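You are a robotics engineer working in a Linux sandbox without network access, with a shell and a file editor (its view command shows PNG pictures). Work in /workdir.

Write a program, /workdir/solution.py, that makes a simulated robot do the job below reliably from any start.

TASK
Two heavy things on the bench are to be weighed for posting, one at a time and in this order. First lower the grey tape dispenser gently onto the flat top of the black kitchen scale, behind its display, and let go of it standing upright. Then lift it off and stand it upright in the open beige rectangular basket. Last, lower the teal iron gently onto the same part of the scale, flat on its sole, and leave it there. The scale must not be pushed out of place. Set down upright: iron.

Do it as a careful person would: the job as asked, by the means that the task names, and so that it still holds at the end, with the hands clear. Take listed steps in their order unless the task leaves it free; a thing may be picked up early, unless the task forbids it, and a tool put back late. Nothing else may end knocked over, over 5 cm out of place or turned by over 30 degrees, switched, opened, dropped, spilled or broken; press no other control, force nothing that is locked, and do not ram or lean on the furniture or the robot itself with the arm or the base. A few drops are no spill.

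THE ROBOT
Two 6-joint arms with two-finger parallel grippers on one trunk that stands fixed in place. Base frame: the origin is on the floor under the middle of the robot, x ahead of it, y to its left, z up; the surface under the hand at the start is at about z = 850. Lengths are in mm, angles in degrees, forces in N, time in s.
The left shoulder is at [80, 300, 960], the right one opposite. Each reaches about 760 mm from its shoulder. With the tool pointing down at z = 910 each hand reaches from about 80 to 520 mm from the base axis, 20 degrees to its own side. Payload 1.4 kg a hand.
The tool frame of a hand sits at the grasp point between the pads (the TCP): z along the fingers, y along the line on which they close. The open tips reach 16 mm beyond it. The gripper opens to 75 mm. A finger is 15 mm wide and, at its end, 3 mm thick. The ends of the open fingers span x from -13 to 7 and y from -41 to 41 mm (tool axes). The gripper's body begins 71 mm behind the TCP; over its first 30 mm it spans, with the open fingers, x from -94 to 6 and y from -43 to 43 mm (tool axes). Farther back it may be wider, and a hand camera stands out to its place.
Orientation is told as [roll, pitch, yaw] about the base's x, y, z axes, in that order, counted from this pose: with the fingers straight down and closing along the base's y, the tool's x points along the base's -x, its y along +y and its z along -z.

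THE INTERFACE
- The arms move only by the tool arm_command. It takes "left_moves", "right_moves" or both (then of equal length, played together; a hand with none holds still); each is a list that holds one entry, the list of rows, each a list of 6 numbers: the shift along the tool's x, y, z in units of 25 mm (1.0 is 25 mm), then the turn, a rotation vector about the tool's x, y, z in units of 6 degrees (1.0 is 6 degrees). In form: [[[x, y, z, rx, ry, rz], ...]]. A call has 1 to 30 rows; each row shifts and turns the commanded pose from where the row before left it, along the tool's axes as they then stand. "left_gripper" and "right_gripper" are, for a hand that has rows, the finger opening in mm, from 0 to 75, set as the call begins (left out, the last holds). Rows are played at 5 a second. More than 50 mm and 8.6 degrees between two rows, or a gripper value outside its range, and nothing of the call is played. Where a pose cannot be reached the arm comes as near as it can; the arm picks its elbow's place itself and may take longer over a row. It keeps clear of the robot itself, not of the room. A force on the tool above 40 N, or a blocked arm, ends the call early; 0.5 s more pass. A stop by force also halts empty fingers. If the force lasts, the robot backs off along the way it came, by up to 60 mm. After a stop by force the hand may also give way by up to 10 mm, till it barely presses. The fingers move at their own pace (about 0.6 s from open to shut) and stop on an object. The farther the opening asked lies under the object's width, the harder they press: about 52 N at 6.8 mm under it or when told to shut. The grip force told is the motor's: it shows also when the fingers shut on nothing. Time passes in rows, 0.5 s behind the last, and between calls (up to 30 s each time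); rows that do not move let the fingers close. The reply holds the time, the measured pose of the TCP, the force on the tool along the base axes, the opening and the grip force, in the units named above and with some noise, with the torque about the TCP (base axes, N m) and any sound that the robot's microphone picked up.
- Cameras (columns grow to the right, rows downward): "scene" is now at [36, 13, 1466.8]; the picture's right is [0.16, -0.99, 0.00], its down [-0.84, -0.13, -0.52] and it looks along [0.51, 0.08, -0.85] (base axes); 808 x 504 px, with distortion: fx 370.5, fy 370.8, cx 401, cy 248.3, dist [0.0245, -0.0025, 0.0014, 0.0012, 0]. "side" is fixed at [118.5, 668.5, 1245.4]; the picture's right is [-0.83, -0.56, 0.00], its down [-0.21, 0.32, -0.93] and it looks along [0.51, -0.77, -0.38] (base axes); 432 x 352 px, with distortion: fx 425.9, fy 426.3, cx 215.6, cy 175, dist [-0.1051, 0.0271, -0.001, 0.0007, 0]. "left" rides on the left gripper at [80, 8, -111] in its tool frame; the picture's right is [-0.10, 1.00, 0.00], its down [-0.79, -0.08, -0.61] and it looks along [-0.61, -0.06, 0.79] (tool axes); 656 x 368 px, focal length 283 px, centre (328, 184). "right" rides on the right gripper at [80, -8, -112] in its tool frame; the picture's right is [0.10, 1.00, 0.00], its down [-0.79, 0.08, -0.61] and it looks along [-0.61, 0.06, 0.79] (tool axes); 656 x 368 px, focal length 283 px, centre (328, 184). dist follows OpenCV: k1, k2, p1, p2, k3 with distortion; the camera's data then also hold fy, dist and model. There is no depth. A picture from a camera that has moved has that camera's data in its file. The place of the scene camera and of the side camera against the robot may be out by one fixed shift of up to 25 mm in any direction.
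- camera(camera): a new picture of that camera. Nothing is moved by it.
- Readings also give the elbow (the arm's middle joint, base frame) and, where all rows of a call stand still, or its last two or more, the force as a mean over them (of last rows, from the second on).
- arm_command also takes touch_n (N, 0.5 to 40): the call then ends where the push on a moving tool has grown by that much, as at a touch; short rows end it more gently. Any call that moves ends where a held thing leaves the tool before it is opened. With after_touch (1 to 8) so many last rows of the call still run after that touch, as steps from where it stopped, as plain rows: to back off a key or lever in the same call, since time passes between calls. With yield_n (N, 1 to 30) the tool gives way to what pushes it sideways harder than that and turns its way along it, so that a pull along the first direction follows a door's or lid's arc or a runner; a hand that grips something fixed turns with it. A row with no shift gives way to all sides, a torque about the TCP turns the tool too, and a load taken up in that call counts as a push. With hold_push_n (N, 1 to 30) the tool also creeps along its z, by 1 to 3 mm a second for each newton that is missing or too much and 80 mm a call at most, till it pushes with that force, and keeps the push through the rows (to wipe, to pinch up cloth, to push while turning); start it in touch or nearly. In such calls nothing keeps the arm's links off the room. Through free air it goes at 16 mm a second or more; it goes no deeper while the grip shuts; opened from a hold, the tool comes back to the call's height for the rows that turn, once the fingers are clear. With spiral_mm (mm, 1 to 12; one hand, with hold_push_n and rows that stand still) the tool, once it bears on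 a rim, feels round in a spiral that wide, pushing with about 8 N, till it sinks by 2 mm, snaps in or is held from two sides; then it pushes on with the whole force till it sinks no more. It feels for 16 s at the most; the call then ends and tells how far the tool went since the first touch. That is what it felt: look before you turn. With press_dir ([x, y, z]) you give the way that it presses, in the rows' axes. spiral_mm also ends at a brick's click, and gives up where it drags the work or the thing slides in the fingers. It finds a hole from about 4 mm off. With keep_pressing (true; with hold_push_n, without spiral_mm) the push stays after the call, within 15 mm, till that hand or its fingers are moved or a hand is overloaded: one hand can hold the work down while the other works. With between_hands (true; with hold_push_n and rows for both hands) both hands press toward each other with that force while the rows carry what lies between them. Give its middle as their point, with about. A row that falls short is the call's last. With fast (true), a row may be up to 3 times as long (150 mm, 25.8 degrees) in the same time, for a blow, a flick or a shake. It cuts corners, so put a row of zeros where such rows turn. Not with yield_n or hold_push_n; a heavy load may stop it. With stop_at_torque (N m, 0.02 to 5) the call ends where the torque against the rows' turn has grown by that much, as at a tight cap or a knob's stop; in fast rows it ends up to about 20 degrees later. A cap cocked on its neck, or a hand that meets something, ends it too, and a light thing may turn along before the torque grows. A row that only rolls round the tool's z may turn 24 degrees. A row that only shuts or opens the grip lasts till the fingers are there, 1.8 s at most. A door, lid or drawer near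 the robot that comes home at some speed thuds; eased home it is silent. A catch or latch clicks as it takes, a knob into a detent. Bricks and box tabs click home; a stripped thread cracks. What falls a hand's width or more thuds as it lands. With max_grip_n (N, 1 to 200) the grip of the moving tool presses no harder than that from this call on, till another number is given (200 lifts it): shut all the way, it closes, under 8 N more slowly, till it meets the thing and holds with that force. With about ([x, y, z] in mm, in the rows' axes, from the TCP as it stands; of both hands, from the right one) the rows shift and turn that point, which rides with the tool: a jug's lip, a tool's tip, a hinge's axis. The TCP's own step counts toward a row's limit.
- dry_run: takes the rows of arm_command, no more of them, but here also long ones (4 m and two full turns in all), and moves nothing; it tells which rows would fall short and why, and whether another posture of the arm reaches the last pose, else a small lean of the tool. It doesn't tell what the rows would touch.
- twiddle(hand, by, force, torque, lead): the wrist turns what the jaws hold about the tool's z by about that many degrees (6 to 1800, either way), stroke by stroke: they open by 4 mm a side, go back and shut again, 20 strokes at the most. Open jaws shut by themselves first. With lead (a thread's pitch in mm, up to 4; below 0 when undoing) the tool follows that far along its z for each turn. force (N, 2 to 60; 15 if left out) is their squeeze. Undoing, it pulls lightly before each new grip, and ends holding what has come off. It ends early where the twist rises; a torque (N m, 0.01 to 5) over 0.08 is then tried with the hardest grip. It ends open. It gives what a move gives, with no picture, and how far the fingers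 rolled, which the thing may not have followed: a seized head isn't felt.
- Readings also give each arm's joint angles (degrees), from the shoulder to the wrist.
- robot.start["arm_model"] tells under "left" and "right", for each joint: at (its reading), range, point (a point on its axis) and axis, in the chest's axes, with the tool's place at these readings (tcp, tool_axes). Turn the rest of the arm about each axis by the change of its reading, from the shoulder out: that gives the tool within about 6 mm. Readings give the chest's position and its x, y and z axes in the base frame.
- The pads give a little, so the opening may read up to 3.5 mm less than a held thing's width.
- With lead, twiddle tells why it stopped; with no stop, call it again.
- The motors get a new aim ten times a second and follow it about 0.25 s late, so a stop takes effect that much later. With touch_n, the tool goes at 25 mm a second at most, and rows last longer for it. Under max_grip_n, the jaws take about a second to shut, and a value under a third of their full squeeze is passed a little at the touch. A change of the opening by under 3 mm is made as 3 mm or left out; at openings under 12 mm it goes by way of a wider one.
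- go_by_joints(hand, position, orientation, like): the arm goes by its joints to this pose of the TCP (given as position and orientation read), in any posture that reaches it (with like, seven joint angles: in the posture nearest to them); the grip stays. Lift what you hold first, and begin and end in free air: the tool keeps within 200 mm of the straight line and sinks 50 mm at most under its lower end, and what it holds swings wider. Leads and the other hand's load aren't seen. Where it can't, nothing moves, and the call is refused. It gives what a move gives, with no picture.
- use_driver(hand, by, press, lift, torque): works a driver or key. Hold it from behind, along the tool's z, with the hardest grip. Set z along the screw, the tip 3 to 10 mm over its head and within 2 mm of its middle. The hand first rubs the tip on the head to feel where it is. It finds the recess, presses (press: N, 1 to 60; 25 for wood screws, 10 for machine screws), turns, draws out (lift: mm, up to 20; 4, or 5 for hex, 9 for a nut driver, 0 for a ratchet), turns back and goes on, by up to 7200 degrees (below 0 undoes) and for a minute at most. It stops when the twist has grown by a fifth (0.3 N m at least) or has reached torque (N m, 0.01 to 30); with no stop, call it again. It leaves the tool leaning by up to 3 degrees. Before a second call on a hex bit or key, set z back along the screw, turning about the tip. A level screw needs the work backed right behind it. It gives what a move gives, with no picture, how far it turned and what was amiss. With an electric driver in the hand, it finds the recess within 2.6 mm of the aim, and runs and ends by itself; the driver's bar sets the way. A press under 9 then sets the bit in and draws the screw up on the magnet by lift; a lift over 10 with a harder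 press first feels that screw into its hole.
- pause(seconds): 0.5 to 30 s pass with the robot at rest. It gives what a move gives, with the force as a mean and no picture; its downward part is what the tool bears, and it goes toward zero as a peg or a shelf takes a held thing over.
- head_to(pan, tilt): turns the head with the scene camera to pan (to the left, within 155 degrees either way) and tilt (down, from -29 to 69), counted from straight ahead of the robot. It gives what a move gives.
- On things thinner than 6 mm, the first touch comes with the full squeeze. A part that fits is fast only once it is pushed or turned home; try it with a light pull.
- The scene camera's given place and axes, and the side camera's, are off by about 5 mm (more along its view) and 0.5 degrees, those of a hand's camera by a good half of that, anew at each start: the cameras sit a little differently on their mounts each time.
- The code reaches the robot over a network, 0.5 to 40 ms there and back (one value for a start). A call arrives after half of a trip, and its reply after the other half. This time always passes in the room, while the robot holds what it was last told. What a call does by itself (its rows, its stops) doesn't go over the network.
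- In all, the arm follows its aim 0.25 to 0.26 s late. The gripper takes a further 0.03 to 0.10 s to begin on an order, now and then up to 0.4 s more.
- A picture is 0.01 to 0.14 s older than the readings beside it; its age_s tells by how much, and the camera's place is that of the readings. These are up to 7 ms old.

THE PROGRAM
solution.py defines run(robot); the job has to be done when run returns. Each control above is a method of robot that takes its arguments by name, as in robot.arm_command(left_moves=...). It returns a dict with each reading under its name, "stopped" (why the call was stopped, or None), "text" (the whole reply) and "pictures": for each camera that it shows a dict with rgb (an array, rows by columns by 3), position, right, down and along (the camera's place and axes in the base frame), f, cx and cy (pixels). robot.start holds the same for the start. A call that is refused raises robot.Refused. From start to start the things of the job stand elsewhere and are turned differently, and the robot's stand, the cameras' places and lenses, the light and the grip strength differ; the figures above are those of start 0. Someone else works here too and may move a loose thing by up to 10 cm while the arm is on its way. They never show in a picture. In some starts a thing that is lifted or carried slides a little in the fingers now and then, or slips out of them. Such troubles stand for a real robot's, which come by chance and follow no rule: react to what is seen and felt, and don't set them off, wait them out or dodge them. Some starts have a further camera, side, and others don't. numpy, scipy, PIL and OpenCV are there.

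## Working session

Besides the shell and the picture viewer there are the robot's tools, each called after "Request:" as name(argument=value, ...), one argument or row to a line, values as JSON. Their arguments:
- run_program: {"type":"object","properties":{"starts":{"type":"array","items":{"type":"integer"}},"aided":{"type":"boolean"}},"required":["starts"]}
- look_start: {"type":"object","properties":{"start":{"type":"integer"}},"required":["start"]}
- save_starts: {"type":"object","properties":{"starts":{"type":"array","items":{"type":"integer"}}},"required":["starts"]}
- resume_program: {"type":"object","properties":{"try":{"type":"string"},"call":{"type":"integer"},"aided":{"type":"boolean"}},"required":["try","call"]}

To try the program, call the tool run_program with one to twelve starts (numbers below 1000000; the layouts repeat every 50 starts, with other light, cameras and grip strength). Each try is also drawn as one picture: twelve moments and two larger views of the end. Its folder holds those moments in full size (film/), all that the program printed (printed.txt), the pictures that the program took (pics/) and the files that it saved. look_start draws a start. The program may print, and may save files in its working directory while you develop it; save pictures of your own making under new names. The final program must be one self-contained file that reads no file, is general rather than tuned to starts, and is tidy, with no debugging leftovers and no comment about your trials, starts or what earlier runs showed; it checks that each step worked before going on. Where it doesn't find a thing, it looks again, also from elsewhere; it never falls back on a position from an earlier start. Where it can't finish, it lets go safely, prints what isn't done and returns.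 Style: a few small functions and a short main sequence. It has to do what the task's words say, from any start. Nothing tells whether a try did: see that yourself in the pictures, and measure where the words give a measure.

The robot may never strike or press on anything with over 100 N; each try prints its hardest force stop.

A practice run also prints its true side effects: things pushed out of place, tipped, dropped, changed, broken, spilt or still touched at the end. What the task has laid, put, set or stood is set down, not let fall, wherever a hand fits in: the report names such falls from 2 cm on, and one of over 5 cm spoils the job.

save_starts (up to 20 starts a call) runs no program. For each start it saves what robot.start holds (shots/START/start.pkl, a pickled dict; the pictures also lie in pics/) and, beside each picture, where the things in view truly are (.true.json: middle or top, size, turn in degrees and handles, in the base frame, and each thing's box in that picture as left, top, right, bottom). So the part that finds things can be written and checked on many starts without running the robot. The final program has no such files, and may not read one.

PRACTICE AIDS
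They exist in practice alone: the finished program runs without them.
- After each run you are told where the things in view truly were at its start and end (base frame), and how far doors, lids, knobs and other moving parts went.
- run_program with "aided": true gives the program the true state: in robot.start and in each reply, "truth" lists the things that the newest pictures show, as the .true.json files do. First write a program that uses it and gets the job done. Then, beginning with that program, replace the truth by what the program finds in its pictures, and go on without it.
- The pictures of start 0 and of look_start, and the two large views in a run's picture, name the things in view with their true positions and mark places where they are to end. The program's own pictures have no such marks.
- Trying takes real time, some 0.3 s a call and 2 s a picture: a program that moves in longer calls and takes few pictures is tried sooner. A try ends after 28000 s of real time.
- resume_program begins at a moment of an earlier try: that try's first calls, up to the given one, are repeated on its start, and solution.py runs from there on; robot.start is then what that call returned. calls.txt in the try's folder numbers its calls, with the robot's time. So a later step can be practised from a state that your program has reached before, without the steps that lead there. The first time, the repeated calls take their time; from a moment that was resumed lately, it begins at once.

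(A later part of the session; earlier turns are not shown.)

```bash
cd /workdir && cat src/geo.py src/shapes.py src/room.py src/plan.py
```

```text
import cv2
import numpy as np
from scipy import ndimage
from scipy.linalg import block_diag
from scipy.optimize import linprog
from scipy.spatial import ConvexHull
from scipy.spatial.transform import Rotation
from scipy.special import expit

inv = np.linalg.inv
DOWN = np.diag([-1.0, 1.0, -1.0, 1.0])


def shift(x=0.0, y=0.0, z=0.0):
    """Translation as a 4x4 pose; arrays give a stack of poses."""
    xyz = np.stack(np.broadcast_arrays(x, y, z), -1)
    T = np.tile(np.eye(4), xyz.shape[:-1] + (1, 1))
    T[..., :3, 3] = xyz
    return T


def turn(axis, degrees):
    """Rotation about 'x', 'y' or 'z' as a 4x4 pose; an array gives a stack of poses."""
    a = np.radians(degrees)
    i, j = {'x': (1, 2), 'y': (2, 0), 'z': (0, 1)}[axis]
    T = np.tile(np.eye(4), np.shape(a) + (1, 1))
    T[..., i, i] = T[..., j, j] = np.cos(a)
    T[..., j, i], T[..., i, j] = np.sin(a), -np.sin(a)
    return T


def frame(position, rotvec):
    T = shift(*position)
    T[:3, :3] = Rotation.from_rotvec(rotvec).as_matrix()
    return T


def rotvec(T):
    return Rotation.from_matrix(T[:3, :3]).as_rotvec()


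def standing(x, y, z, yaw):
    return shift(x, y, z) @ turn('z', yaw)


def yaw_of(T):
    return np.degrees(np.arctan2(T[..., 1, 0], T[..., 0, 0]))


def lean_of(T):
    return np.degrees(np.arccos(np.clip(T[..., 2, 2], -1, 1)))


def wrap(degrees, period=360):
    return (degrees + period / 2) % period - period / 2


def apply(T, points):
    return np.asarray(points, float) @ np.swapaxes(T[..., :3, :3], -1, -2) + T[..., None, :3, 3]


def gap(A, B):
    """Distance (mm) and angle (degrees) between two poses."""
    return np.linalg.norm(A[:3, 3] - B[:3, 3]), np.degrees(np.linalg.norm(rotvec(inv(A) @ B)))


def blend(A, B, share):
    T = A @ frame((0, 0, 0), share * rotvec(inv(A) @ B))
    T[:3, 3] = A[:3, 3] + share * (B[:3, 3] - A[:3, 3])
    return T


def offset(A, B):
    """The shift (mm) and the turn (rad) about its own place that take the pose B to A."""
    return np.r_[A[:3, 3] - B[:3, 3], rotvec(A @ inv(B))]


def displaced(T, change):
    return frame(T[:3, 3] + change[:3], change[3:]) @ shift(*-T[:3, 3]) @ T


def lever(A, B):
    """Turns a small shift and turn at the pose A into those at the pose B that rides with it."""
    matrix = np.eye(6)
    matrix[:3, 3:] = np.cross(np.eye(3), B[:3, 3] - A[:3, 3]).T
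    return matrix


def spread(mm, degrees):
    """Covariance of a pose."""
    return np.diag(np.r_[np.broadcast_to(mm, 3), np.radians(np.broadcast_to(degrees, 3))] ** 2)


def grid(*axes):
    return [a.ravel() for a in np.meshgrid(*axes, indexing='ij')]


# ---------------------------------------------------------------- arm geometry

BASES = {'left': np.array([60.0, 300.0, 960.0]), 'right': np.array([60.0, -300.0, 960.0])}
SHOULDER, UPPER_ARM, FOREARM, WRIST, HAND, HAND_OFFSET, ELBOW_BEND = 20.0, 264.0, 252.2, 74.0, 166.3, 44.0, 13.76
JOINT_LOW = np.array([-120, -88, 0, -88, -88, -118])
JOINT_HIGH = np.array([120, 118, 175, 88, 88, 118])


def link_frames(side, q):
    """Frames at the six joints and at the TCP."""
    steps = [shift(*BASES[side]) @ turn('z', q[0]), shift(SHOULDER) @ turn('y', q[1]),
             shift(z=UPPER_ARM) @ turn('y', q[2] - ELBOW_BEND), shift(z=FOREARM) @ turn('y', q[3] + ELBOW_BEND),
             shift(z=WRIST) @ turn('x', -q[4]), turn('z', q[5]), shift(HAND_OFFSET, 0, HAND)]
    frames = [steps[0]]
    for step in steps[1:]:
        frames.append(frames[-1] @ step)
    return frames


def jacobian(side, q):
    """TCP motion (mm, rad) per radian of each joint."""
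    frames = link_frames(side, q)
    axes = np.array([F[:3, i] for F, i in zip(frames, (2, 1, 1, 1, 0, 2))]) * [[1], [1], [1], [1], [-1], [1]]
    levers = frames[-1][:3, 3] - np.array([F[:3, 3] for F in frames[:6]])
    return np.hstack([np.cross(axes, levers), axes]).T


def tool_at(side, q):
    return link_frames(side, q)[-1]


def joints_for(side, T):
    """Joint angles for a TCP pose (or a stack of them), and the mm of stretch that the arm has left."""
    x, y, z = (T[..., :3, i] for i in range(3))
    w = T[..., :3, 3] - HAND * z - HAND_OFFSET * x - BASES[side]
    azimuth = np.arctan2(w[..., 1], w[..., 0])
    c, s = np.cos(azimuth), np.sin(azimuth)
    pitch = np.arctan2(z[..., 0] * c + z[..., 1] * s, z[..., 2]) % (2 * np.pi)
    out = np.hypot(w[..., 0], w[..., 1]) - SHOULDER - WRIST * np.sin(pitch)
    up = w[..., 2] - WRIST * np.cos(pitch)
    span = np.hypot(out, up)
    elbow = np.arccos(np.clip((span ** 2 - UPPER_ARM ** 2 - FOREARM ** 2) / (2 * UPPER_ARM * FOREARM), -1, 1))
    shoulder = np.arctan2(out, up) - np.arctan2(FOREARM * np.sin(elbow), UPPER_ARM + FOREARM * np.cos(elbow))
    elbow = elbow + np.radians(ELBOW_BEND)
    swing = np.arcsin(np.clip(z[..., 1] * c - z[..., 0] * s, -1, 1))
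    across = np.stack([-np.cos(pitch) * c, -np.cos(pitch) * s, np.sin(pitch)], -1)
    roll = np.arctan2((y * across).sum(-1), -(x * across).sum(-1))
    q = np.stack([azimuth, shoulder, elbow, pitch - shoulder - elbow, swing, roll], -1)
    return np.degrees(q), UPPER_ARM + FOREARM - span


def ease(side, T):
    """How far a TCP pose is inside the arm's reach: the least of spare stretch (mm) and spare joint travel (degrees)."""
    q, stretch = joints_for(side, T)
    return np.minimum(stretch, np.minimum(q - JOINT_LOW, JOINT_HIGH - q).min(-1))


def reachable(side, T):
    """T, or else the pose at its place that leans outward just enough for the arm to reach it."""
    if ease(side, T) >= 0:
        return T
    x, y, _ = T[:3, 3] - BASES[side]
    axis = np.array([0, 0, 0, y, -x, 0]) / np.hypot(x, y)
    options = np.array([displaced(T, lean * axis) for lean in np.radians(np.arange(0, 35, .5))])
    return options[np.minimum(ease(side, options), 0).argmax()]
from geo import *
# ---------------------------------------------------------------- shapes of the things


class Part:
    """A convex piece of one colour."""

    def __init__(self, colour, points):
        points = np.array(points, float)
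        hull = ConvexHull(points)
        self.colour = colour
        self.points = points[hull.vertices]
        self.planes = np.unique(hull.equations.round(5), axis=0)


def box(xs, ys, zs):
    return [(x, y, z) for x in xs for y in ys for z in zs]


def slab(profile, ys):
    return [(x, y, z) for x, z in profile for y in ys]


def disc(x, z, radius, corners):
    a = np.arange(corners) * 2 * np.pi / corners
    return list(zip(x + radius * np.cos(a), z + radius * np.sin(a)))


def rounded(half_x, half_y, radius, zs):
    return [(sx * (half_x - radius + radius * np.cos(a)), sy * (half_y - radius + radius * np.sin(a)), z)
            for sx in (1, -1) for sy in (1, -1) for a in np.linspace(0, np.pi / 2, 5) for z in zs]


def ball(centre, radius):
    k = np.arange(60) + 0.5
    z = 1 - k / 30
    ring = np.sqrt(1 - z * z)
    return list(np.array(centre) + radius * np.c_[ring * np.cos(k * 2.4), ring * np.sin(k * 2.4), z])


def dispenser_parts():
    """Origin under its middle, x toward the end with the roll."""
    cheek = ([(-74, 1), (-74, 52), (-63, 52), (-49, 33), (-49, 1)], [(-74, 1), (-74, 31), (28, 31), (28, 1)],
             [(-14, 1), (-14, 31), (28, 47), (44, 47), (74, 25), (74, 1)])
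    grey = [slab(piece, ys) for piece in cheek for ys in ((20, 28.4), (-28.4, -20))]
    grey += [box((-74, 74), (-28, 28), (1, 14)), box((-74, -58), (-20, 20), (1, 55)), box((66, 74), (-28, 28), (1, 20))]
    tape = [slab(disc(28, 38, 34, 20), (-9.8, 9.8)), slab([(-68, 56), (-68, 55.5), (23, 71.5), (23, 71)], (-9.8, 9.8))]
    return ([Part('grey', p) for p in grey] + [Part('tape', p) for p in tape]
            + [Part('black', slab(disc(28, 38, 16.3, 12), (-23.3, 23.3)))])


def iron_parts():
    """Origin under its middle, x toward the heel."""
    skirt = [(-143, 1, 11), (-110, 16, 11), (-70, 30, 11), (-20, 42, 11), (40, 52, 11), (90, 57, 11), (139, 58, 11)]
    back = [(-125, 2, 46), (-105, 5, 60), (-67, 9, 74), (-20, 17, 76), (40, 33, 70), (90, 36, 69), (139, 45, 62)]
    handle = [(-80, 0, 50), (-59, 0, 116), (-40, 0, 129), (87, 0, 129), (120, 0, 108), (127, 0, 50)]
    knobs = [(15, 0, 20, (74, 82)), (-39, 8, 5.5, (138, 148.5)), (-39, -8, 5.5, (138, 148.5))]
    return ([Part('teal', [(x, s * y, z) for x, y, z in skirt + back for s in (1, -1)])]
            + [Part('handle', ball(a, 16) + ball(b, 16)) for a, b in zip(handle, handle[1:])]
            + [Part('deep', [(*p, z) for p in disc(x, y, r, 14) for z in zs]) for x, y, r, zs in knobs])


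def finger_parts(opening):
    """Both fingers and the rail that they run on, in tool axes."""
    h = opening / 2
    finger = [(7, h, 16), (-11, h, 12), (7, h + 3, 16), (-11, h + 3, 12), (7, h, -71), (-50, h, -71), (-50, h + 23, -71),
              (7, h + 23, -71), (7, h + 23, -60)]
    return [Part('finger', np.array(finger) * [1, s, 1]) for s in (1, -1)] + [Part('finger', box((-94, 8), (-45, 45), (-101, -69)))]


def fingertip_parts(opening):
    h = opening / 2
    tip = [(4.9, h, 16), (4.9, h + 2.7, 16), (-6.6, h, 15), (7, h + 6.6, -14), (-30.8, h, -14), (7, h, -14), (-42.8, h, -44), (7, h, -44)]
    return [Part('finger', np.array(tip) * [1, s, 1]) for s in (1, -1)]


SHAPES = {'scale': [Part('plate', rounded(110, 85, 18.8, (15.5, 18))), Part('display', box((-98.4, -73.6), (-31.4, 31.4), (17, 18.8)))],
          'basket': [Part('beige', rounded(100, 85, 10, (10, 70))), Part('hollow', rounded(94, 79, 4, (69.9, 70.1)))],
          'iron': iron_parts(), 'dispenser': dispenser_parts()}
from shapes import *
# ---------------------------------------------------------------- clearances

BENCH, PAN, PAN_MIDDLE, FLOOR, RIM = 850.0, 18.0, 18.0, 6.0, 70.0
BASKET_INSIDE = np.array([94.0, 79.0])
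WEIGHTS = {'dispenser': (6.1, (0, 0, 22)), 'iron': (12.6, (15, 0, 50))}


def along_lines(lines, spacing):
    """Points along polylines and along their mirror images in y."""
    points = np.concatenate([np.linspace(a, b, int(np.linalg.norm(np.subtract(a, b)) / spacing) + 2)
                             for line in lines for a, b in zip(line, line[1:])])
    return np.vstack([points, points * [1, -1, 1]])


OPEN_FINGERS = along_lines([[(7, 37, -71), (7, 37, 16), (7, 41, 16), (7, 60, -60)], [(-11, 39, 12), (-50, 60, -71)]], 7)
GRIPPER_BODY = along_lines([[(7, 0, -71), (7, 45, -71), (-94, 45, -71), (-94, 0, -71)], [(-94, 45, -71), (-80, 45, -170), (7, 45, -140)],
                            [(7, 25, -100), (97, 29, -98), (111, 29, -116), (78, 29, -142)], [(97, 0, -98), (111, 0, -116)]], 22)
HAND_POINTS = np.vstack([OPEN_FINGERS, GRIPPER_BODY])
FOOTPRINTS = {'dispenser': along_lines([[(-75, 0, 0), (-75, 29, 0), (75, 29, 0), (75, 0, 0)]], 7),
              'iron': along_lines([[(-143, 0, 0), (-70, 30, 0), (40, 52, 0), (142, 58, 0), (142, 0, 0)]], 7)}
SOLIDS = {'dispenser': [Part('', box((-75, 75), (-29, 29), (0, 72)))],
          'scale': [Part('', box((-110, 110), (-85, 85), (-20, PAN)))],
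          'display': [Part('', box((-110, -73), (-66, 33), (0, 40)))],
          'basket': [Part('', box((s * 94, s * 100), (-85, 85), (-20, RIM))) for s in (1, -1)]
          + [Part('', box((-100, 100), (s * 79, s * 85), (-20, RIM))) for s in (1, -1)],
          'iron': [SHAPES['iron'][0], Part('', box((-5, 35), (-20, 20), (74, 82))), Part('', box((-46, -33), (-14, 14), (138, 149))),
                   Part('', box((-55, 103), (-16, 16), (113, 145))),
                   Part('', slab([(-96, 50), (-64, 50), (-40, 113), (-40, 145), (-72, 126)], (-16, 16))),
                   Part('', slab([(111, 50), (143, 50), (136, 116), (95, 145), (87, 113)], (-16, 16)))]}


def clearance(points, places):
    """The least distance (mm) of each set of points from the things at `places`."""
    least = np.full(points.shape[:-2], 100.0)
    for name, T in places.items():
        local = apply(inv(T), points)
        for part in SOLIDS[name]:
            near = ((local > part.points.min(0) - 50) & (local < part.points.max(0) + 50)).all(-1)
            distance = np.full(near.shape, 100.0)
            distance[near] = (local[near] @ part.planes[:, :3].T + part.planes[:, 3]).max(1)
            least = np.minimum(least, distance.min(-1))
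    return least


def support_at(T, places):
    """'scale' or 'basket' if the place of T is over one of them, else None."""
    over = [name for name in ('scale', 'basket') if name in places and (np.abs((inv(places[name]) @ T)[:2, 3]) < (100, 85)).all()]
    return over[0] if over else None


def stands_on(support, name, places):
    return support_at(places[name], places) == support and lean_of(places[name]) < 7


def place_of(support, places):
    return places[support] if support else np.eye(4)


def ground(name, T, places):
    """The height over the bench of what lies under each point of a thing's footprint."""
    heights = np.zeros(len(FOOTPRINTS[name]))
    for support, half, height in (('scale', (110, 85), PAN), ('basket', (101, 86), RIM), ('basket', BASKET_INSIDE - 1, FLOOR)):
        if support in places:
            heights[(np.abs(apply(inv(places[support]) @ T, FOOTPRINTS[name])[:, :2]) < half).all(1)] = height
    return heights


def in_basket(T, places):
    return support_at(T, places) == 'basket' and T[2, 3] < BENCH + FLOOR + 20


def resting(name, T, places):
    """The pose that a thing sinks to from T: level, or leaning if it is partly on the scale or on the basket's rim."""
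    inside = in_basket(T, places)
    T = standing(T[0, 3], T[1, 3], BENCH, yaw_of(T))
    if name not in FOOTPRINTS:
        return T
    heights = np.array([FLOOR]) if inside else ground(name, T, places)
    if np.ptp(heights) == 0:
        return T @ shift(z=heights[0])
    points = np.c_[np.ones(len(heights)), FOOTPRINTS[name][:, :2]]
    z, pitch, roll = linprog((1, WEIGHTS[name][1][0], 0), -points, -heights, bounds=(None, None)).x
    return T @ shift(z=z) @ turn('y', -np.degrees(np.arctan(pitch))) @ turn('x', np.degrees(np.arctan(roll)))


def without(places, *names):
    return {name: T for name, T in places.items() if name not in names}


def peril(spare, scale):
    """About 1 at a limit, falling toward 0 with room to spare."""
    return np.exp(np.minimum(-spare / scale, 3)) * np.maximum(1, -spare / scale - 2)


def hand_risk(side, T, places, on_scale=False):
    """Risk of an open hand at each of the poses T, from the end of the arm's reach and from things near it."""
    risk = np.array(peril(ease(side, T) + 2, 3))
    near = risk < 3
    body, fingers = apply(T[near], GRIPPER_BODY), apply(T[near], OPEN_FINGERS)
    risk[near] += (peril(np.minimum(clearance(body, places), body[..., 2].min(-1) - BENCH), 4)
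                   + peril(clearance(fingers, without(places, 'scale') if on_scale else places) + 2, 4))
    return risk
from room import *
# ---------------------------------------------------------------- planning


def dispenser_grips():
    """Tool poses in the dispenser's frame, and their risks: the shallower a grip, the less it forgives a slide."""
    cutter_side = [(2, 22, tilt, .02) for tilt in range(-30, 41, 10)] + [(8, 25, 47, .03), (16, 31, 53, .07), (26, 38, 58, .16)]
    roll_side = ([(10, 23, tilt, .02) for tilt in range(-30, 41, 10)]
                 + [(16, 27, 47, .03), (22, 32, 53, .07), (30, 38, 57, .14), (34, 43, 60, .26), (34, 67, 66, .5)])
    x, z, tilt, risk, flip = np.array([(*g, 0) for g in cutter_side] + [(*g, 180) for g in roll_side]).T
    return shift(x, 0, z) @ turn('z', flip) @ turn('y', -tilt) @ DOWN, risk


def iron_grips():
    """Tool poses round the handle, right over the iron's weight and a little past the handle's axis."""
    roll, pitch, flip = grid(np.arange(-49, 50, 7), np.arange(-48, 49, 8), [0, 180])
    G = shift(14, 0, 129) @ turn('x', roll) @ turn('y', pitch) @ turn('z', flip) @ DOWN @ shift(x=6, z=6)
    own = np.minimum(clearance(apply(G, GRIPPER_BODY), {'iron': np.eye(4)}), clearance(apply(G, OPEN_FINGERS), {'iron': np.eye(4)}))
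    return G, peril(own, 4) + .1 * (roll / 45) ** 2 + .05 * (pitch / 45) ** 2


LOW_CARRY, HIGH_CARRY = 44, RIM + 16
GRIPS = {'dispenser': dispenser_grips(), 'iron': iron_grips()}


def scale_spots(name, places):
    """Poses on the middle of the pan, clear of the display and of the other things."""
    spots = places['scale'] @ standing(PAN_MIDDLE, 0, PAN, np.arange(0, 360, 5))
    others = dict(without(places, name, 'scale'), display=places['scale'])
    lengthwise = (inv(places['scale']) @ spots)[:, 0, 0] ** 2
    return spots, peril(clearance(apply(spots @ shift(z=12), FOOTPRINTS[name]), others), 4) + .3 * lengthwise * (name == 'iron')


def basket_spots(name, places):
    """Poses on the basket's floor, clear of its walls; a thing that has fallen in is set down again where it stands."""
    if stands_on('basket', name, places):
        return places[name][None], np.zeros(1)
    x, y, yaw = grid(np.arange(-16, 17, 4), np.arange(-42, 43, 6), np.arange(0, 360, 6))
    spots = standing(x, y, FLOOR, yaw)
    spare = (BASKET_INSIDE - np.abs(apply(spots, FOOTPRINTS[name])[..., :2])).min((1, 2))
    return places['basket'] @ spots[spare > 2], peril(spare[spare > 2] + 1, 4)


def bench_spots(name, places):
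    """Poses near the present one, turned any way, no nearer to the bench's edge than it or the scale."""
    T = places[name]
    x, y, yaw = grid([0, 35, 70], [-30, 0, 30], np.arange(0, 360, 10))
    spots = standing(T[0, 3] + x, T[1, 3] + y, BENCH, yaw)
    feet = apply(spots @ shift(z=9), FOOTPRINTS[name])
    edge = min(apply(T, FOOTPRINTS[name])[:, 0].min(), places['scale'][0, 3] - 150)
    return spots, peril(clearance(feet, without(places, name)), 8) + peril(feet[..., 0].min(1) - edge + 12, 4) + np.hypot(x, y) / 5000


SPOTS = {'scale': scale_spots, 'basket': basket_spots, None: bench_spots}


def lifted(side, T, height, leans=(0,)):
    """The tool poses T raised by `height`, with the fingers lifted by the least of `leans` that brings them well into reach."""
    options = np.array([shift(z=height + .7 * lean) @ T @ turn('y', -lean) for lean in leans])
    best = np.minimum(ease(side, options), 5).argmax(0)
    return np.take_along_axis(options, best[None, ..., None, None], 0)[0]


def spot_risks(side, name, grips, spots, places, support):
    """Risk of each grip (rows) at each spot (columns), also just above it."""
    T = spots @ grips[:, None]
    above = lifted(side, T, BENCH + LOW_CARRY - spots[:, 2, 3])
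    if support == 'basket':
        above = lifted(side, T, BENCH + HIGH_CARRY - spots[:, 2, 3], (0, 4, 8))
    return hand_risk(side, T, without(places, name), support == 'scale') + peril(ease(side, above) + 2, 3)


def between(A, B, share):
    """Upright poses on the way from A to B."""
    place = A[:3, 3] + np.array(share)[..., None] * (B[..., :3, 3] - A[:3, 3])
    return standing(*place.T, yaw_of(A) + share * wrap(yaw_of(B) - yaw_of(A)))


def best_route(side, name, places, stops):
    """Total risk, and the grip and the spot for the first leg, of the safest way through `stops` with a new grip at each."""
    grips, grip_risk = GRIPS[name]
    arrive = None
    for support, spots, spot_risk in reversed(stops):
        risks = spot_risks(side, name, grips, spots, places, support)
        onward = 0 if arrive is None else (risks + arrive.min(1, keepdims=True)).min(0)
        arrive = risks + spot_risk + onward + grip_risk[:, None]
    total = arrive + spot_risks(side, name, grips, places[name][None], places, support_at(places[name], places))
    total += np.abs(wrap(yaw_of(spots) - yaw_of(places[name]))) / 3000
    for share in (.25, .5, .75):
        total += peril(ease(side, shift(z=30) @ between(places[name], spots, share) @ grips[:, None]) + 6, 3)
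    g, s = np.unravel_index(total.argmin(), total.shape)
    return total[g, s], grips[g], spots[s]


def standoff(side, T, back, places):
    """A pose about `back` mm behind T, looking at it, that the arm reaches with room to spare."""
    lean, swing, nearer = grid(np.arange(-32, 41, 8), [0, -15, 15, -30, 30] if back > 100 else [0], [0, .15, .3])
    poses = shift(*T[:3, 3]) @ turn('z', swing) @ shift(*-T[:3, 3]) @ T @ turn('y', -lean) @ shift(z=back * (nearer - 1))
    points = apply(poses, HAND_POINTS)
    room = np.minimum(clearance(points, places), points[..., 2].min(-1) - BENCH)
    return poses[np.argmin(peril(ease(side, poses), 3) + peril(room, 9) + (abs(lean) + 2 * abs(swing)) / 250 + nearer / 2)]


def carry_way(side, name, grip, begin, end, places):
    """Tool poses that take a thing from over `begin` to over `end`: upright, and no higher than what it has to pass."""
    level = between(begin, end, np.linspace(0, 1, 13))
    level[:, 2, 3] = BENCH
    heights = np.arange(LOW_CARRY, 240, 4)
    room = clearance(apply(shift(z=heights)[:, None] @ level, np.vstack([FOOTPRINTS[name], apply(grip, HAND_POINTS)])), places)
    ends = [LOW_CARRY if np.isin(ground(name, T, places), (0, PAN)).all() else HIGH_CARRY for T in (begin, end)]
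    margin = min(12, *(room[np.searchsorted(heights, z), i] - 3 for z, i in zip(ends, (0, -1))))
    z = heights[(room > margin).argmax(0)] + 4
    z[[0, -1]] = ends
    return lifted(side, shift(z=ndimage.maximum_filter1d(z, 3)) @ level @ grip, 0, range(0, 15, 2))


def drawn_in(side, T):
    """The tool pose T, moved toward the shoulder as far as the arm needs to reach it."""
    x, y, _ = T[:3, 3] - BASES[side]
    return shift(*np.array([x, y]) / np.hypot(x, y) * np.clip(joints_for(side, T)[1] - 4, -30, 0)) @ T


def basket_entry(side, grip, spot, margin=0):
    """Tool poses that dip the near end of the dispenser into the basket first, and then the far end.

    The farther the basket, the steeper the dip; one that is just out of reach is drawn along a little by the near end.
    Each end keeps `margin` mm more from its wall while it passes the rim."""
    far = np.sign(grip[0, 2])

    def dipped(height, ahead, pitch):
        return spot @ shift(far * (ahead - 75), 0, RIM - FLOOR + height) @ turn('y', -far * pitch) @ shift(far * 75) @ grip
    steep = next((pitch for pitch in range(10, 26, 2) if ease(side, dipped(12, 10, pitch)) > 4), 26)
    pull = drawn_in(side, spot @ grip) @ inv(spot @ grip)
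    return [dipped(12 + margin / 2, 10 + margin, steep), dipped(-10, 10 + margin, steep),
            pull @ dipped(-13, -margin, .9 * steep), pull @ dipped(-30, -1 - margin, steep / 2 - 2)]
```

```bash
cd /workdir && cat src/see.py src/track.py
```

```text
from plan import *
# ---------------------------------------------------------------- seeing

# log(red/green), log(green/blue) and log brightness against those of the bench top; then their spreads
COLOURS = {'wood': (0, 0, 0, .04, .09, .45), 'shade': (.05, .1, -.8, .07, .2, .4),
           'beige': (-.09, -.13, -.05, .035, .075, .4), 'tape': (-.2, -.11, .1, .045, .09, .4), 'olive': (-.15, .12, -.15, .04, .11, .4),
           'grey': (-.28, -.52, -.2, .06, .09, .33), 'black': (-.24, -.48, -1.35, .11, .22, .33),
           'white': (-.27, -.5, .5, .06, .08, .25), 'teal': (-.65, -.5, 0, .14, .08, .4),
           'deep': (-1.6, -.55, -.7, .35, .12, .5), 'yellow': (-.12, .95, 0, .08, .35, .4), 'pink': (.35, -.8, .3, .15, .15, .4)}


def colour_chances(log, close_up, woods):
    """For each colour of a part, a map of the chance that a pixel shows it; `woods` gathers this camera's views of the bench's colour."""
    hue = np.dstack([log[..., 0] - log[..., 1], log[..., 1] - log[..., 2], log.mean(2)])
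    wood = (np.abs(hue[..., 0] - .33) < .17) & (np.abs(hue[..., 1] - .65) < .33) & (hue[..., 2] > 3.9)
    woods.append(np.median(hue[wood], 0) if wood.mean() > .03 else np.float32([.28, .5, 4.7]))
    hue -= np.r_[np.median(woods, 0)[:2], woods[-1][2]]
    like = {name: (1 + (((hue - np.float32(c[:3])) / np.float32(c[3:])) ** 2).sum(2) / 6) ** -4.5 / float(np.prod(c[3:])) ** .5
            for name, c in COLOURS.items()}
    total = sum(like.values())
    p = {name: value / total for name, value in like.items()}
    darker = expit((cv2.GaussianBlur(hue[..., 2], (0, 0), 3 if close_up else 2) - hue[..., 2]) / .03)
    return dict(p, display=p['white'] + p['grey'] + p['teal'], plate=p['black'] + close_up * p['grey'],
                grey=p['grey'] + p['white'] + .8 * close_up * p['black'], handle=p['grey'] + p['white'], tape=p['tape'] + p['olive'],
                beige=p['beige'] + p['tape'], hollow=darker * sum(p[name] for name in ('beige', 'tape', 'olive', 'shade', 'wood')),
                finger=expit(-5 * (hue[..., 2] + .75)))


class View:
    """An undistorted picture with its camera's pose; `hidden` marks pixels that tell nothing."""

    def __init__(self, picture, woods=None):
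        self.focal = np.array([picture['f'], picture.get('fy', picture['f'])], float)
        self.centre = np.array([picture['cx'], picture['cy']], float)
        self.rgb = np.ascontiguousarray(picture['rgb'])
        if 'dist' in picture:
            matrix = np.vstack([np.c_[np.diag(self.focal), self.centre], [0, 0, 1]])
            self.rgb = cv2.undistort(self.rgb, matrix, np.array(picture['dist'], float))
        axes = np.array([picture['right'], picture['down'], picture['along']]).T
        self.told = self.pose = frame(picture['position'], Rotation.from_matrix(axes).as_rotvec())
        self.log = np.log(cv2.GaussianBlur(self.rgb.astype(np.float32), (0, 0), 0.7) + 6)
        self.chance = colour_chances(self.log, 'dist' not in picture, [] if woods is None else woods)
        self.hidden = np.zeros(self.rgb.shape[:2], np.uint8)

    def pixels(self, camera_points):
        return camera_points[..., :2] / np.maximum(camera_points[..., 2:], 1) * self.focal + self.centre

    def project(self, points):
        return self.pixels(apply(inv(self.pose), points))

    def rays(self, pixels):
        return np.c_[(pixels - self.centre) / self.focal, np.ones(len(pixels))]

    def hide(self, parts, T, margin):
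        for part in parts:
            points = apply(inv(self.pose) @ T, part.points)
            if points[:, 2].max() > 8:
                hull = cv2.convexHull(self.pixels(points).clip(-9999, 9999).astype(np.int32))
                cv2.fillConvexPoly(self.hidden, hull, 1)
                cv2.polylines(self.hidden, [hull], True, 1, 2 * margin)


def sample(image, pixels, outside=0):
    u, v = (pixels[..., i].astype(np.float32) for i in (0, 1))
    return cv2.remap(image, u, v, cv2.INTER_LINEAR, borderValue=outside)


def depths(view, parts, T, pixels):
    """How far behind each pixel each of the parts lies; a last row stands for the background."""
    camera = inv(T) @ view.pose
    rays = view.rays(pixels) @ camera[:3, :3].T
    rows = []
    for part in parts:
        slope = rays @ part.planes[:, :3].T
        t = -(part.planes @ camera[:, 3]) / np.where(slope == 0, 1e-9, slope)
        enter, leave = np.where(slope < 0, t, 0).max(1), np.where(slope >= 0, t, np.inf).min(1)
        rows.append(np.where((enter < leave) & (enter > 0), enter, np.inf))
    return np.array([*rows, np.full(len(rays), 1e6)])


def outline(view, parts, T):
    """Points (camera frame) where a colour of the thing ends, their normals in the picture, and that colour."""
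    points, normals, owner = [np.zeros((0, 3))], [np.zeros((0, 2))], [np.zeros(0, int)]
    for i, part in enumerate(parts):
        corners = apply(inv(view.pose) @ T, part.points)
        if corners[:, 2].min() < 8:
            continue
        a = corners[cv2.convexHull(view.pixels(corners).astype(np.float32), returnPoints=False)[:, 0]]
        b = np.roll(a, -1, 0)
        side = view.pixels(b) - view.pixels(a)
        length = np.linalg.norm(side, axis=1) + 1e-9
        ends = np.r_[0, np.cumsum(length)]
        along = np.arange(1.2, ends[-1], 2.5)
        k = np.searchsorted(ends, along) - 1
        t = ((along - ends[k]) / length[k])[:, None]
        t = t * a[k, 2:] / (t * a[k, 2:] + (1 - t) * b[k, 2:])
        points.append(a[k] * (1 - t) + b[k] * t)
        normals.append((side / length[:, None])[k, ::-1] * [1, -1])
        owner.append(np.full(len(k), i))
    points, normals, owner = map(np.concatenate, (points, normals, owner))
    pixels = view.pixels(points)
    keep = ((pixels > 3) & (pixels < np.array(view.hidden.shape[::-1]) - 4)).all(1)
    keep[keep] = view.hidden[tuple(pixels[keep, ::-1].round().astype(int).T)] == 0
    points, normals, owner, pixels = points[keep], normals[keep], owner[keep], pixels[keep]
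    colours = np.array([part.colour for part in parts] + [''])
    keep = depths(view, parts, T, pixels - .5 * normals).argmin(0) == owner
    keep &= colours[depths(view, parts, T, pixels + .8 * normals).argmin(0)] != colours[owner]
    return points[keep], normals[keep], colours[owner[keep]]


def seek_edges(view, points, normals, colours, reach):
    """For each outline point the offset (pixels) to where its colour is seen to end, and a weight; then the share that match."""
    steps = np.arange(-2.5 * reach - 3, 2.5 * reach + 3.01, .5)
    pixels = view.pixels(points)[:, None] + steps[:, None] * normals[:, None]
    profile = np.zeros(pixels.shape[:2], np.float32)
    for colour in set(colours):
        profile[colours == colour] = sample(view.chance[colour], pixels[colours == colour])
    taps = np.arange(-6, 7)
    kernel = -np.sign(taps) * (1 - np.abs(taps) / (taps[-1] + 1.5))
    kernel /= kernel.clip(0).sum()
    drop = ndimage.correlate1d(profile, kernel, axis=1, mode='nearest').clip(0)
    inside = ndimage.correlate1d(profile, kernel.clip(0), axis=1, mode='nearest')
    change = np.linalg.norm(ndimage.correlate1d(sample(view.log, pixels), kernel, axis=1, mode='nearest'), axis=2)
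    like = evidence = np.maximum(drop, .8 * inside * change / (change + .25)) ** 4 * (sample(view.hidden, pixels, 1) == 0)
    if reach < 2:
        contrast = np.linalg.norm(np.gradient(sample(view.rgb.astype(np.float32), pixels), axis=1), axis=2)
        like = np.sqrt(like * like.max(1, keepdims=True)) * (contrast / (contrast.max(1, keepdims=True) + 2)) ** 4
    like = like * np.exp(-.5 * (steps / reach) ** 2)
    peak = like * (np.abs(steps - steps[like.argmax(1), None]) < 2.1)
    near = evidence[:, np.abs(steps) < 1.6].max(1)
    return (peak * steps).sum(1) / (peak.sum(1) + 1e-9), like.max(1) / (like.max(1) + .03), float(np.mean(near / (near + .03)))


def fit(view, parts, T, doubt, start=None):
    """Move the pose T, whose covariance is `doubt`, till the outline lies on the seen edges.

    Returns the pose, its covariance, the share of the outline that matches, and the number of outline points."""
    change = np.zeros(6) if start is None else offset(start, T)
    reach = None
    while True:
        found = displaced(T, change)
        points, normals, colours = outline(view, parts, found)
        if len(points) < 12:
            return found, doubt, 0.0, len(points)
        scaled = normals * view.focal / points[:, 2:]
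        push = np.c_[scaled, -(scaled * points[:, :2]).sum(1) / points[:, 2]] @ view.pose[:3, :3].T
        J = np.c_[push, np.cross(apply(view.pose, points) - found[:3, 3], push)]
        reach = np.clip(1.5 * np.sqrt((J @ doubt * J).sum(1).mean()), 3, 20 if start is None else 6) if reach is None else .7 * reach
        offsets, weights, matched = seek_edges(view, points, normals, colours, max(reach, 1.5))
        step = np.zeros(6)
        for _ in range(6):
            w = weights / (1 + ((offsets - J @ step) / (.6 * max(reach, 1.5))) ** 2) / (1.5 * max(reach, 2)) ** 2
            left = inv(J.T @ (J * w[:, None]) + inv(doubt))
            step = left @ (J.T @ (w * offsets) - inv(doubt) @ change)
        change = change + step
        if reach < 1.2:
            return displaced(T, change), left, matched, len(points)


def slide(view, parts, T, radius, stiff_height=1e4):
    """Slide the thing over its level by up to `radius` mm to where its colours fit best.

    Returns that pose, and the pixels that speak for it less those against it as a share of its area."""
    corners = apply(T, np.concatenate([part.points for part in parts]))
    middle = corners.mean(0)
    depth = apply(inv(view.pose), [middle])[0, 2]
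    size = np.array(view.hidden.shape[::-1])
    low, high = (f(view.project(corners), 0).clip(-size // 4, size + size // 4) for f in (np.min, np.max))
    if depth < 30 or (high - low).min() < 4:
        return T, 0.0
    stride = max(1.0, np.sqrt((high - low).prod()) / 36)
    low, high = low - 4 * stride, high + 4 * stride
    extra = int(min(radius * view.focal[0] / depth, size[1]) / stride)
    cells = np.mgrid[-extra:(high - low)[1] // stride + 1 + extra, -extra:(high - low)[0] // stride + 1 + extra]
    pixels = low + stride * np.dstack(cells[::-1])
    inner = pixels[extra:pixels.shape[0] - extra, extra:pixels.shape[1] - extra]
    colours = np.array([part.colour.replace('hollow', 'beige') for part in parts] + [''])
    shown = colours[depths(view, parts, T, inner.reshape(-1, 2)).argmin(0)].reshape(inner.shape[:2])
    chance = {colour: sample(view.chance[colour], pixels) for colour in set(colours) - {'', 'handle'}}
    own, clear = np.minimum(sum(chance.values()), 1), sample(view.hidden, pixels, 1) == 0
    votes = sum(cv2.matchTemplate((p + 1.2 * own - 1) * clear, np.float32(shown == colour), cv2.TM_CCORR)
                for colour, p in chance.items())
    around = ndimage.binary_dilation(shown != '', iterations=4) & (shown == '')
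    votes -= cv2.matchTemplate(1.5 * own * clear, np.float32(around), cv2.TM_CCORR)
    offset = (np.array(np.unravel_index(votes.argmax(), votes.shape))[::-1] - extra) * stride
    ray = view.pose[:3, :3] @ view.rays(view.project([middle]) + offset)[0]
    weighted = ray * [1, 1, stiff_height]
    moved = view.pose[:3, 3] + ray * (weighted @ (middle - view.pose[:3, 3])) / (weighted @ ray) - middle
    area = np.float32(np.isin(shown, list(chance)))
    seen = cv2.matchTemplate(np.float32(clear), area, cv2.TM_CCORR).ravel()[votes.argmax()]
    return shift(*moved) @ T, float(votes.max() / max(1, seen, area.sum() / 2))


def likely_places(view, parts, count=4):
    """Places over the bench where the thing's two main colours gather."""
    xs, ys = np.arange(250, 930, 6.0), np.arange(-650, 500, 6.0)
    x, y = grid(xs, ys)
    pixels = view.project(np.c_[x, y, np.full(len(x), BENCH + 30)]).reshape(len(xs), len(ys), 2)
    amount = 1
    for colour in list(dict.fromkeys(part.colour for part in parts if part.colour not in ('handle', 'hollow')))[:2]:
        chance = ndimage.grey_opening(sample(view.chance[colour], pixels) * (sample(view.hidden, pixels, 1) == 0), 2)
        amount = amount * (ndimage.gaussian_filter(chance, 5) - ndimage.gaussian_filter(chance, 16)).clip(0)
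    peaks = np.flatnonzero(amount == ndimage.maximum_filter(amount, 15))
    return [(x[k], y[k]) for k in peaks[np.argsort(-amount.ravel()[peaks])][:count]]


def rate(view, parts, T, doubt):
    """Fit a thing near T; returns the pose, and a score from its outline and its colours."""
    T, _, matched, count = fit(view, parts, T, doubt)
    return T, (matched + slide(view, parts, T, 0)[1] / 4) * min(1, count / 60)


def rest_doubt(T):
    """Covariance of a pose at rest that is only roughly known."""
    return spread((5, 5, 3), (3, 3, 8)) if lean_of(T) > 2 else spread((5, 5, .1), (.1, .1, 8))


def search(view, name, places):
    """Look for a thing all over the bench; returns the pose that fits best."""
    parts, results = SHAPES[name], []
    spots = likely_places(view, parts)
    for heading in range(0, 360, 40):
        guesses = [standing(x, y, BENCH + 6, heading + more) for x, y in spots for more in (0, 10, 20, 30)]
        T, _ = max((slide(view, parts, T, 50) for T in guesses), key=lambda found: found[1])
        for height in (0, RIM) if support_at(T, places) == 'basket' else (0,):
            rest = slide(view, parts, resting(name, shift(z=height) @ T, places), 25 + height / 2)[0]
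            results.append(rate(view, parts, rest, rest_doubt(rest)))
    return max(results, key=lambda found: found[1])[0]


def grain(view, blur):
    """The direction of the edge at each pixel, as a vector at twice its angle that is about 1 long on a clear edge."""
    v, u = np.gradient(cv2.GaussianBlur(view.log, (0, 0), 1), axis=(0, 1))
    field = np.dstack([(u * u - v * v).sum(2), (2 * u * v).sum(2)]) / ((u * u + v * v).sum(2, keepdims=True) + .015 ** 2)
    return cv2.GaussianBlur(field, (0, 0), blur)


class Hold:
    """Follows a thing's slide between the pads, by the edges that it showed in the hand's camera when it was gripped."""

    SEARCHES = ((4, np.arange(-8, 9, 2), np.arange(0, 46, 1.5), np.arange(-18, 19, 1.5)), (1.5, *[np.arange(-2, 2.1, .5)] * 3))

    def __init__(self, view, parts, tool, grip, opening):
        field = grain(view, 1)
        pixels = np.argwhere(np.linalg.norm(field, axis=2) > .4)[::5, ::-1]
        depth = depths(view, parts, tool @ inv(grip), pixels).min(0)
        own = np.flatnonzero(depth < depths(view, finger_parts(opening - 4), tool, pixels).min(0))
        own = own[::len(own) // 500 + 1]
        self.points, self.grain = view.rays(pixels[own]) * depth[own, None], field[tuple(pixels[own, ::-1].T)]
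        self.first = self.grip = grip

    def grip_in(self, view, tool):
        """The tool's pose in the thing's frame, as a later picture shows it."""
        mount, down = inv(view.pose) @ tool, -self.first[2, :3] * (1, 0, 1)
        best = np.zeros(3)
        for blur, *steps in self.SEARCHES:
            tries = np.transpose(grid(*steps)) + best
            slides = shift(*(tries[:, :2] @ [np.cross(down, (0, 1, 0)), down]).T) @ turn('y', tries[:, 2])
            seen = sample(grain(view, blur), view.pixels(apply(mount @ slides @ inv(mount), self.points)))
            scores = (seen * self.grain).sum((1, 2)) / (self.grain ** 2).sum() - np.linalg.norm(tries * (2.5, 1, 1.5), axis=1) / 700
            best = tries[scores.argmax()]
        self.debug = (scores.max(), len(self.points), best, 0)  # DEBUG
        if scores.max() > .3:
            self.grip = self.first @ inv(slides[scores.argmax()])
        return self.grip
from see import *
# ---------------------------------------------------------------- keeping track

JOINT_DOUBT = np.diag(np.radians([.6, .9, .5, 1.2, 1.0, 2.0]) ** 2)
JOINT_PLAY = np.diag(np.radians([.12, .2, .2, .5, .5, .7]) ** 2)
ERROR_DOUBTS = {'scene camera': spread(13, .6), 'left camera': spread((1.6, 2, 3), .3), 'right camera': spread((1.6, 2, 3), .3),
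                'left': JOINT_DOUBT, 'right': JOINT_DOUBT}


class Tracker:
    """A Kalman filter over the poses of the things, the errors of the cameras' mounts and those of the arms' joints."""

    def __init__(self):
        self.places = {}
        self.errors = {key: np.zeros(6) for key in ERROR_DOUBTS}
        self.slots = {key: slice(6 * i, 6 * i + 6) for i, key in enumerate([*ERROR_DOUBTS, *SHAPES])}
        self.doubt = block_diag(*ERROR_DOUBTS.values(), np.zeros((6 * len(SHAPES),) * 2))

    def loosen(self, key, doubt):
        self.doubt[self.slots[key], self.slots[key]] += doubt

    def put(self, name, T, doubt):
        self.places[name] = T
        self.doubt[self.slots[name]] = self.doubt[:, self.slots[name]] = 0
        self.loosen(name, doubt)

    def true_tool(self, side, q):
        return tool_at(side, q + np.degrees(self.errors[side]))

    def correct(self, view):
        """Give the view the pose that its camera is believed to have."""
        view.pose = view.told @ frame(*np.split(self.errors[view.camera + ' camera'], 2))
        if view.camera in BASES:
            view.pose = self.true_tool(view.camera, view.joints) @ inv(tool_at(view.camera, view.joints)) @ view.pose

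    def mask(self, view, name, place):
        """Hide what is in front of a thing at that place: the robot, and the nearer parts of the other things."""
        self.correct(view)
        view.hidden = view.robot_mask.copy()

        def distance(T, part):
            return np.linalg.norm(apply(T, part.points).mean(0) - view.pose[:3, 3])
        own = distance(place, SOLIDS[name][0]) if name in FOOTPRINTS else np.inf
        for other, T in without(self.places, name, 'scale').items():
            view.hide([p for p in (SOLIDS if other == 'basket' else SHAPES)[other] if distance(T, p) < own], T, 3)

    def sensitivity(self, view, T, name):
        """How the seen pose T of a thing (or of the fingers, with no name) depends on the filter's state."""
        H = np.zeros((6, len(self.doubt)))
        H[:, self.slots[view.camera + ' camera']] = -lever(view.pose, T) @ block_diag(view.pose[:3, :3], view.pose[:3, :3])
        if name:
            H[:, self.slots[name]] = np.eye(6)
        if name and view.camera in BASES:
            H[:, self.slots[view.camera]] = -lever(tool_at(view.camera, view.joints), T) @ jacobian(view.camera, view.joints)
        return H

    def weigh(self, view, parts, T, name):
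        """Fit a thing near its believed pose T and, if it is there, learn from that.

        Returns the share of its outline that matches: 0 if it is not there, None if too little of it is in view."""
        H = self.sensitivity(view, T, name)
        ray = np.r_[T[:3, 3] - view.pose[:3, 3], 0, 0, 0]
        doubt = H @ self.doubt @ H.T + spread(.003 * np.linalg.norm(ray) + .4, .6) + np.outer(ray, ray) * .007 ** 2
        starts = [None] + ([slide(view, parts, T, 45, 1)[0]] if np.trace(doubt[:3, :3]) > 12 ** 2 else [])
        found, left, matched, count = max((fit(view, parts, T, doubt, start) for start in starts), key=lambda result: result[2])
        change = offset(found, T)
        self.debug = (name, matched, count, change, change @ inv(doubt) @ change, found)  # DEBUG
        if count < 25:
            return None
        if matched < .35 or change @ inv(doubt) @ change > 30:
            return 0.0
        gain = self.doubt @ H.T @ inv(doubt)
        self.doubt -= gain @ (doubt - left) @ gain.T
        for key in self.errors:
            self.errors[key] += gain[self.slots[key]] @ change
        for key in self.places:
            self.places[key] = displaced(self.places[key], gain[self.slots[key]] @ change)
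        return matched

    def observe(self, view, name):
        self.mask(view, name, self.places[name])
        return self.weigh(view, SHAPES[name], self.places[name], name)

    def observe_fingers(self, view, opening):
        """The fingertips' place in the picture tells how the hand's camera sits."""
        self.correct(view)
        view.hidden = np.zeros_like(view.robot_mask)
        view.hidden[205:] = 1
        return self.weigh(view, fingertip_parts(opening), self.true_tool(view.camera, view.joints), None)

    def rivals(self, name, T):
        """Poses that are easily mistaken for T: further along the thing's length, or on and off an edge that is near."""
        along = [resting(name, T @ shift(x), self.places) for x in (-90, -60, -30, 30, 60, 90)]
        around = [resting(name, shift(10 * np.cos(a), 10 * np.sin(a)) @ T, self.places) for a in np.arange(8) * np.pi / 4]
        around += [resting(name, shift(z=z) @ T, self.places) for z in (-RIM, RIM)]
        return along + [S for S in around if gap(S, T)[1] > 5]

    def review(self, view, name, guesses):
        """Change over to one of the guesses if it fits clearly better than the believed pose. Returns the best score."""
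        unsure, slack = (spread(4, 1.5), 25) if view.camera in BASES else (spread((3, 3, .5), 0), 10)
        rated = []
        for T in [self.places[name], *guesses]:
            self.mask(view, name, T)
            T, score = rate(view, SHAPES[name], T, rest_doubt(T) + unsure)
            rated.append((T, score - gap(T, self.places[name])[0] / 4000))
        (held, least), (T, score) = rated[0], max(rated, key=lambda found: found[1])
        changed = score > max(least + .06, .5) and max(np.array(gap(T, held)) / (slack, 5)) > 1
        self.reviewed = (name, round(least, 2), round(score, 2), changed, np.round(gap(T, held)))  # DEBUG
        if changed:
            self.put(name, resting(name, T, self.places) if view.camera in BASES else T, 9 * rest_doubt(T))
        return score

    def find(self, view, name):
        """Look for a thing in a scene picture, near its last place and everywhere else; returns whether it was found."""
        known = name in self.places
        if known:
            self.loosen(name, spread((4, 4, 0), (0, 0, 3)))
            if name not in FOOTPRINTS and (self.observe(view, name) or 0) > .5:
                return True
        self.correct(view)
        view.hidden = view.robot_mask.copy()
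        T, before = search(view, name, self.places), dict(self.places)
        if not known:
            self.put(name, T, 36 * rest_doubt(T))
        guesses = [T, *self.rivals(name, T), *self.rivals(name, self.places[name])] if name in FOOTPRINTS else [T]
        if self.review(view, name, guesses) < (.42 if known else .55):
            self.places.clear()
            self.places.update(before)
            return False
        self.observe(view, name)
        self.loosen(name, spread((9, 9, 0), (0, 0, 4)) * (name == 'basket'))
        return True
```

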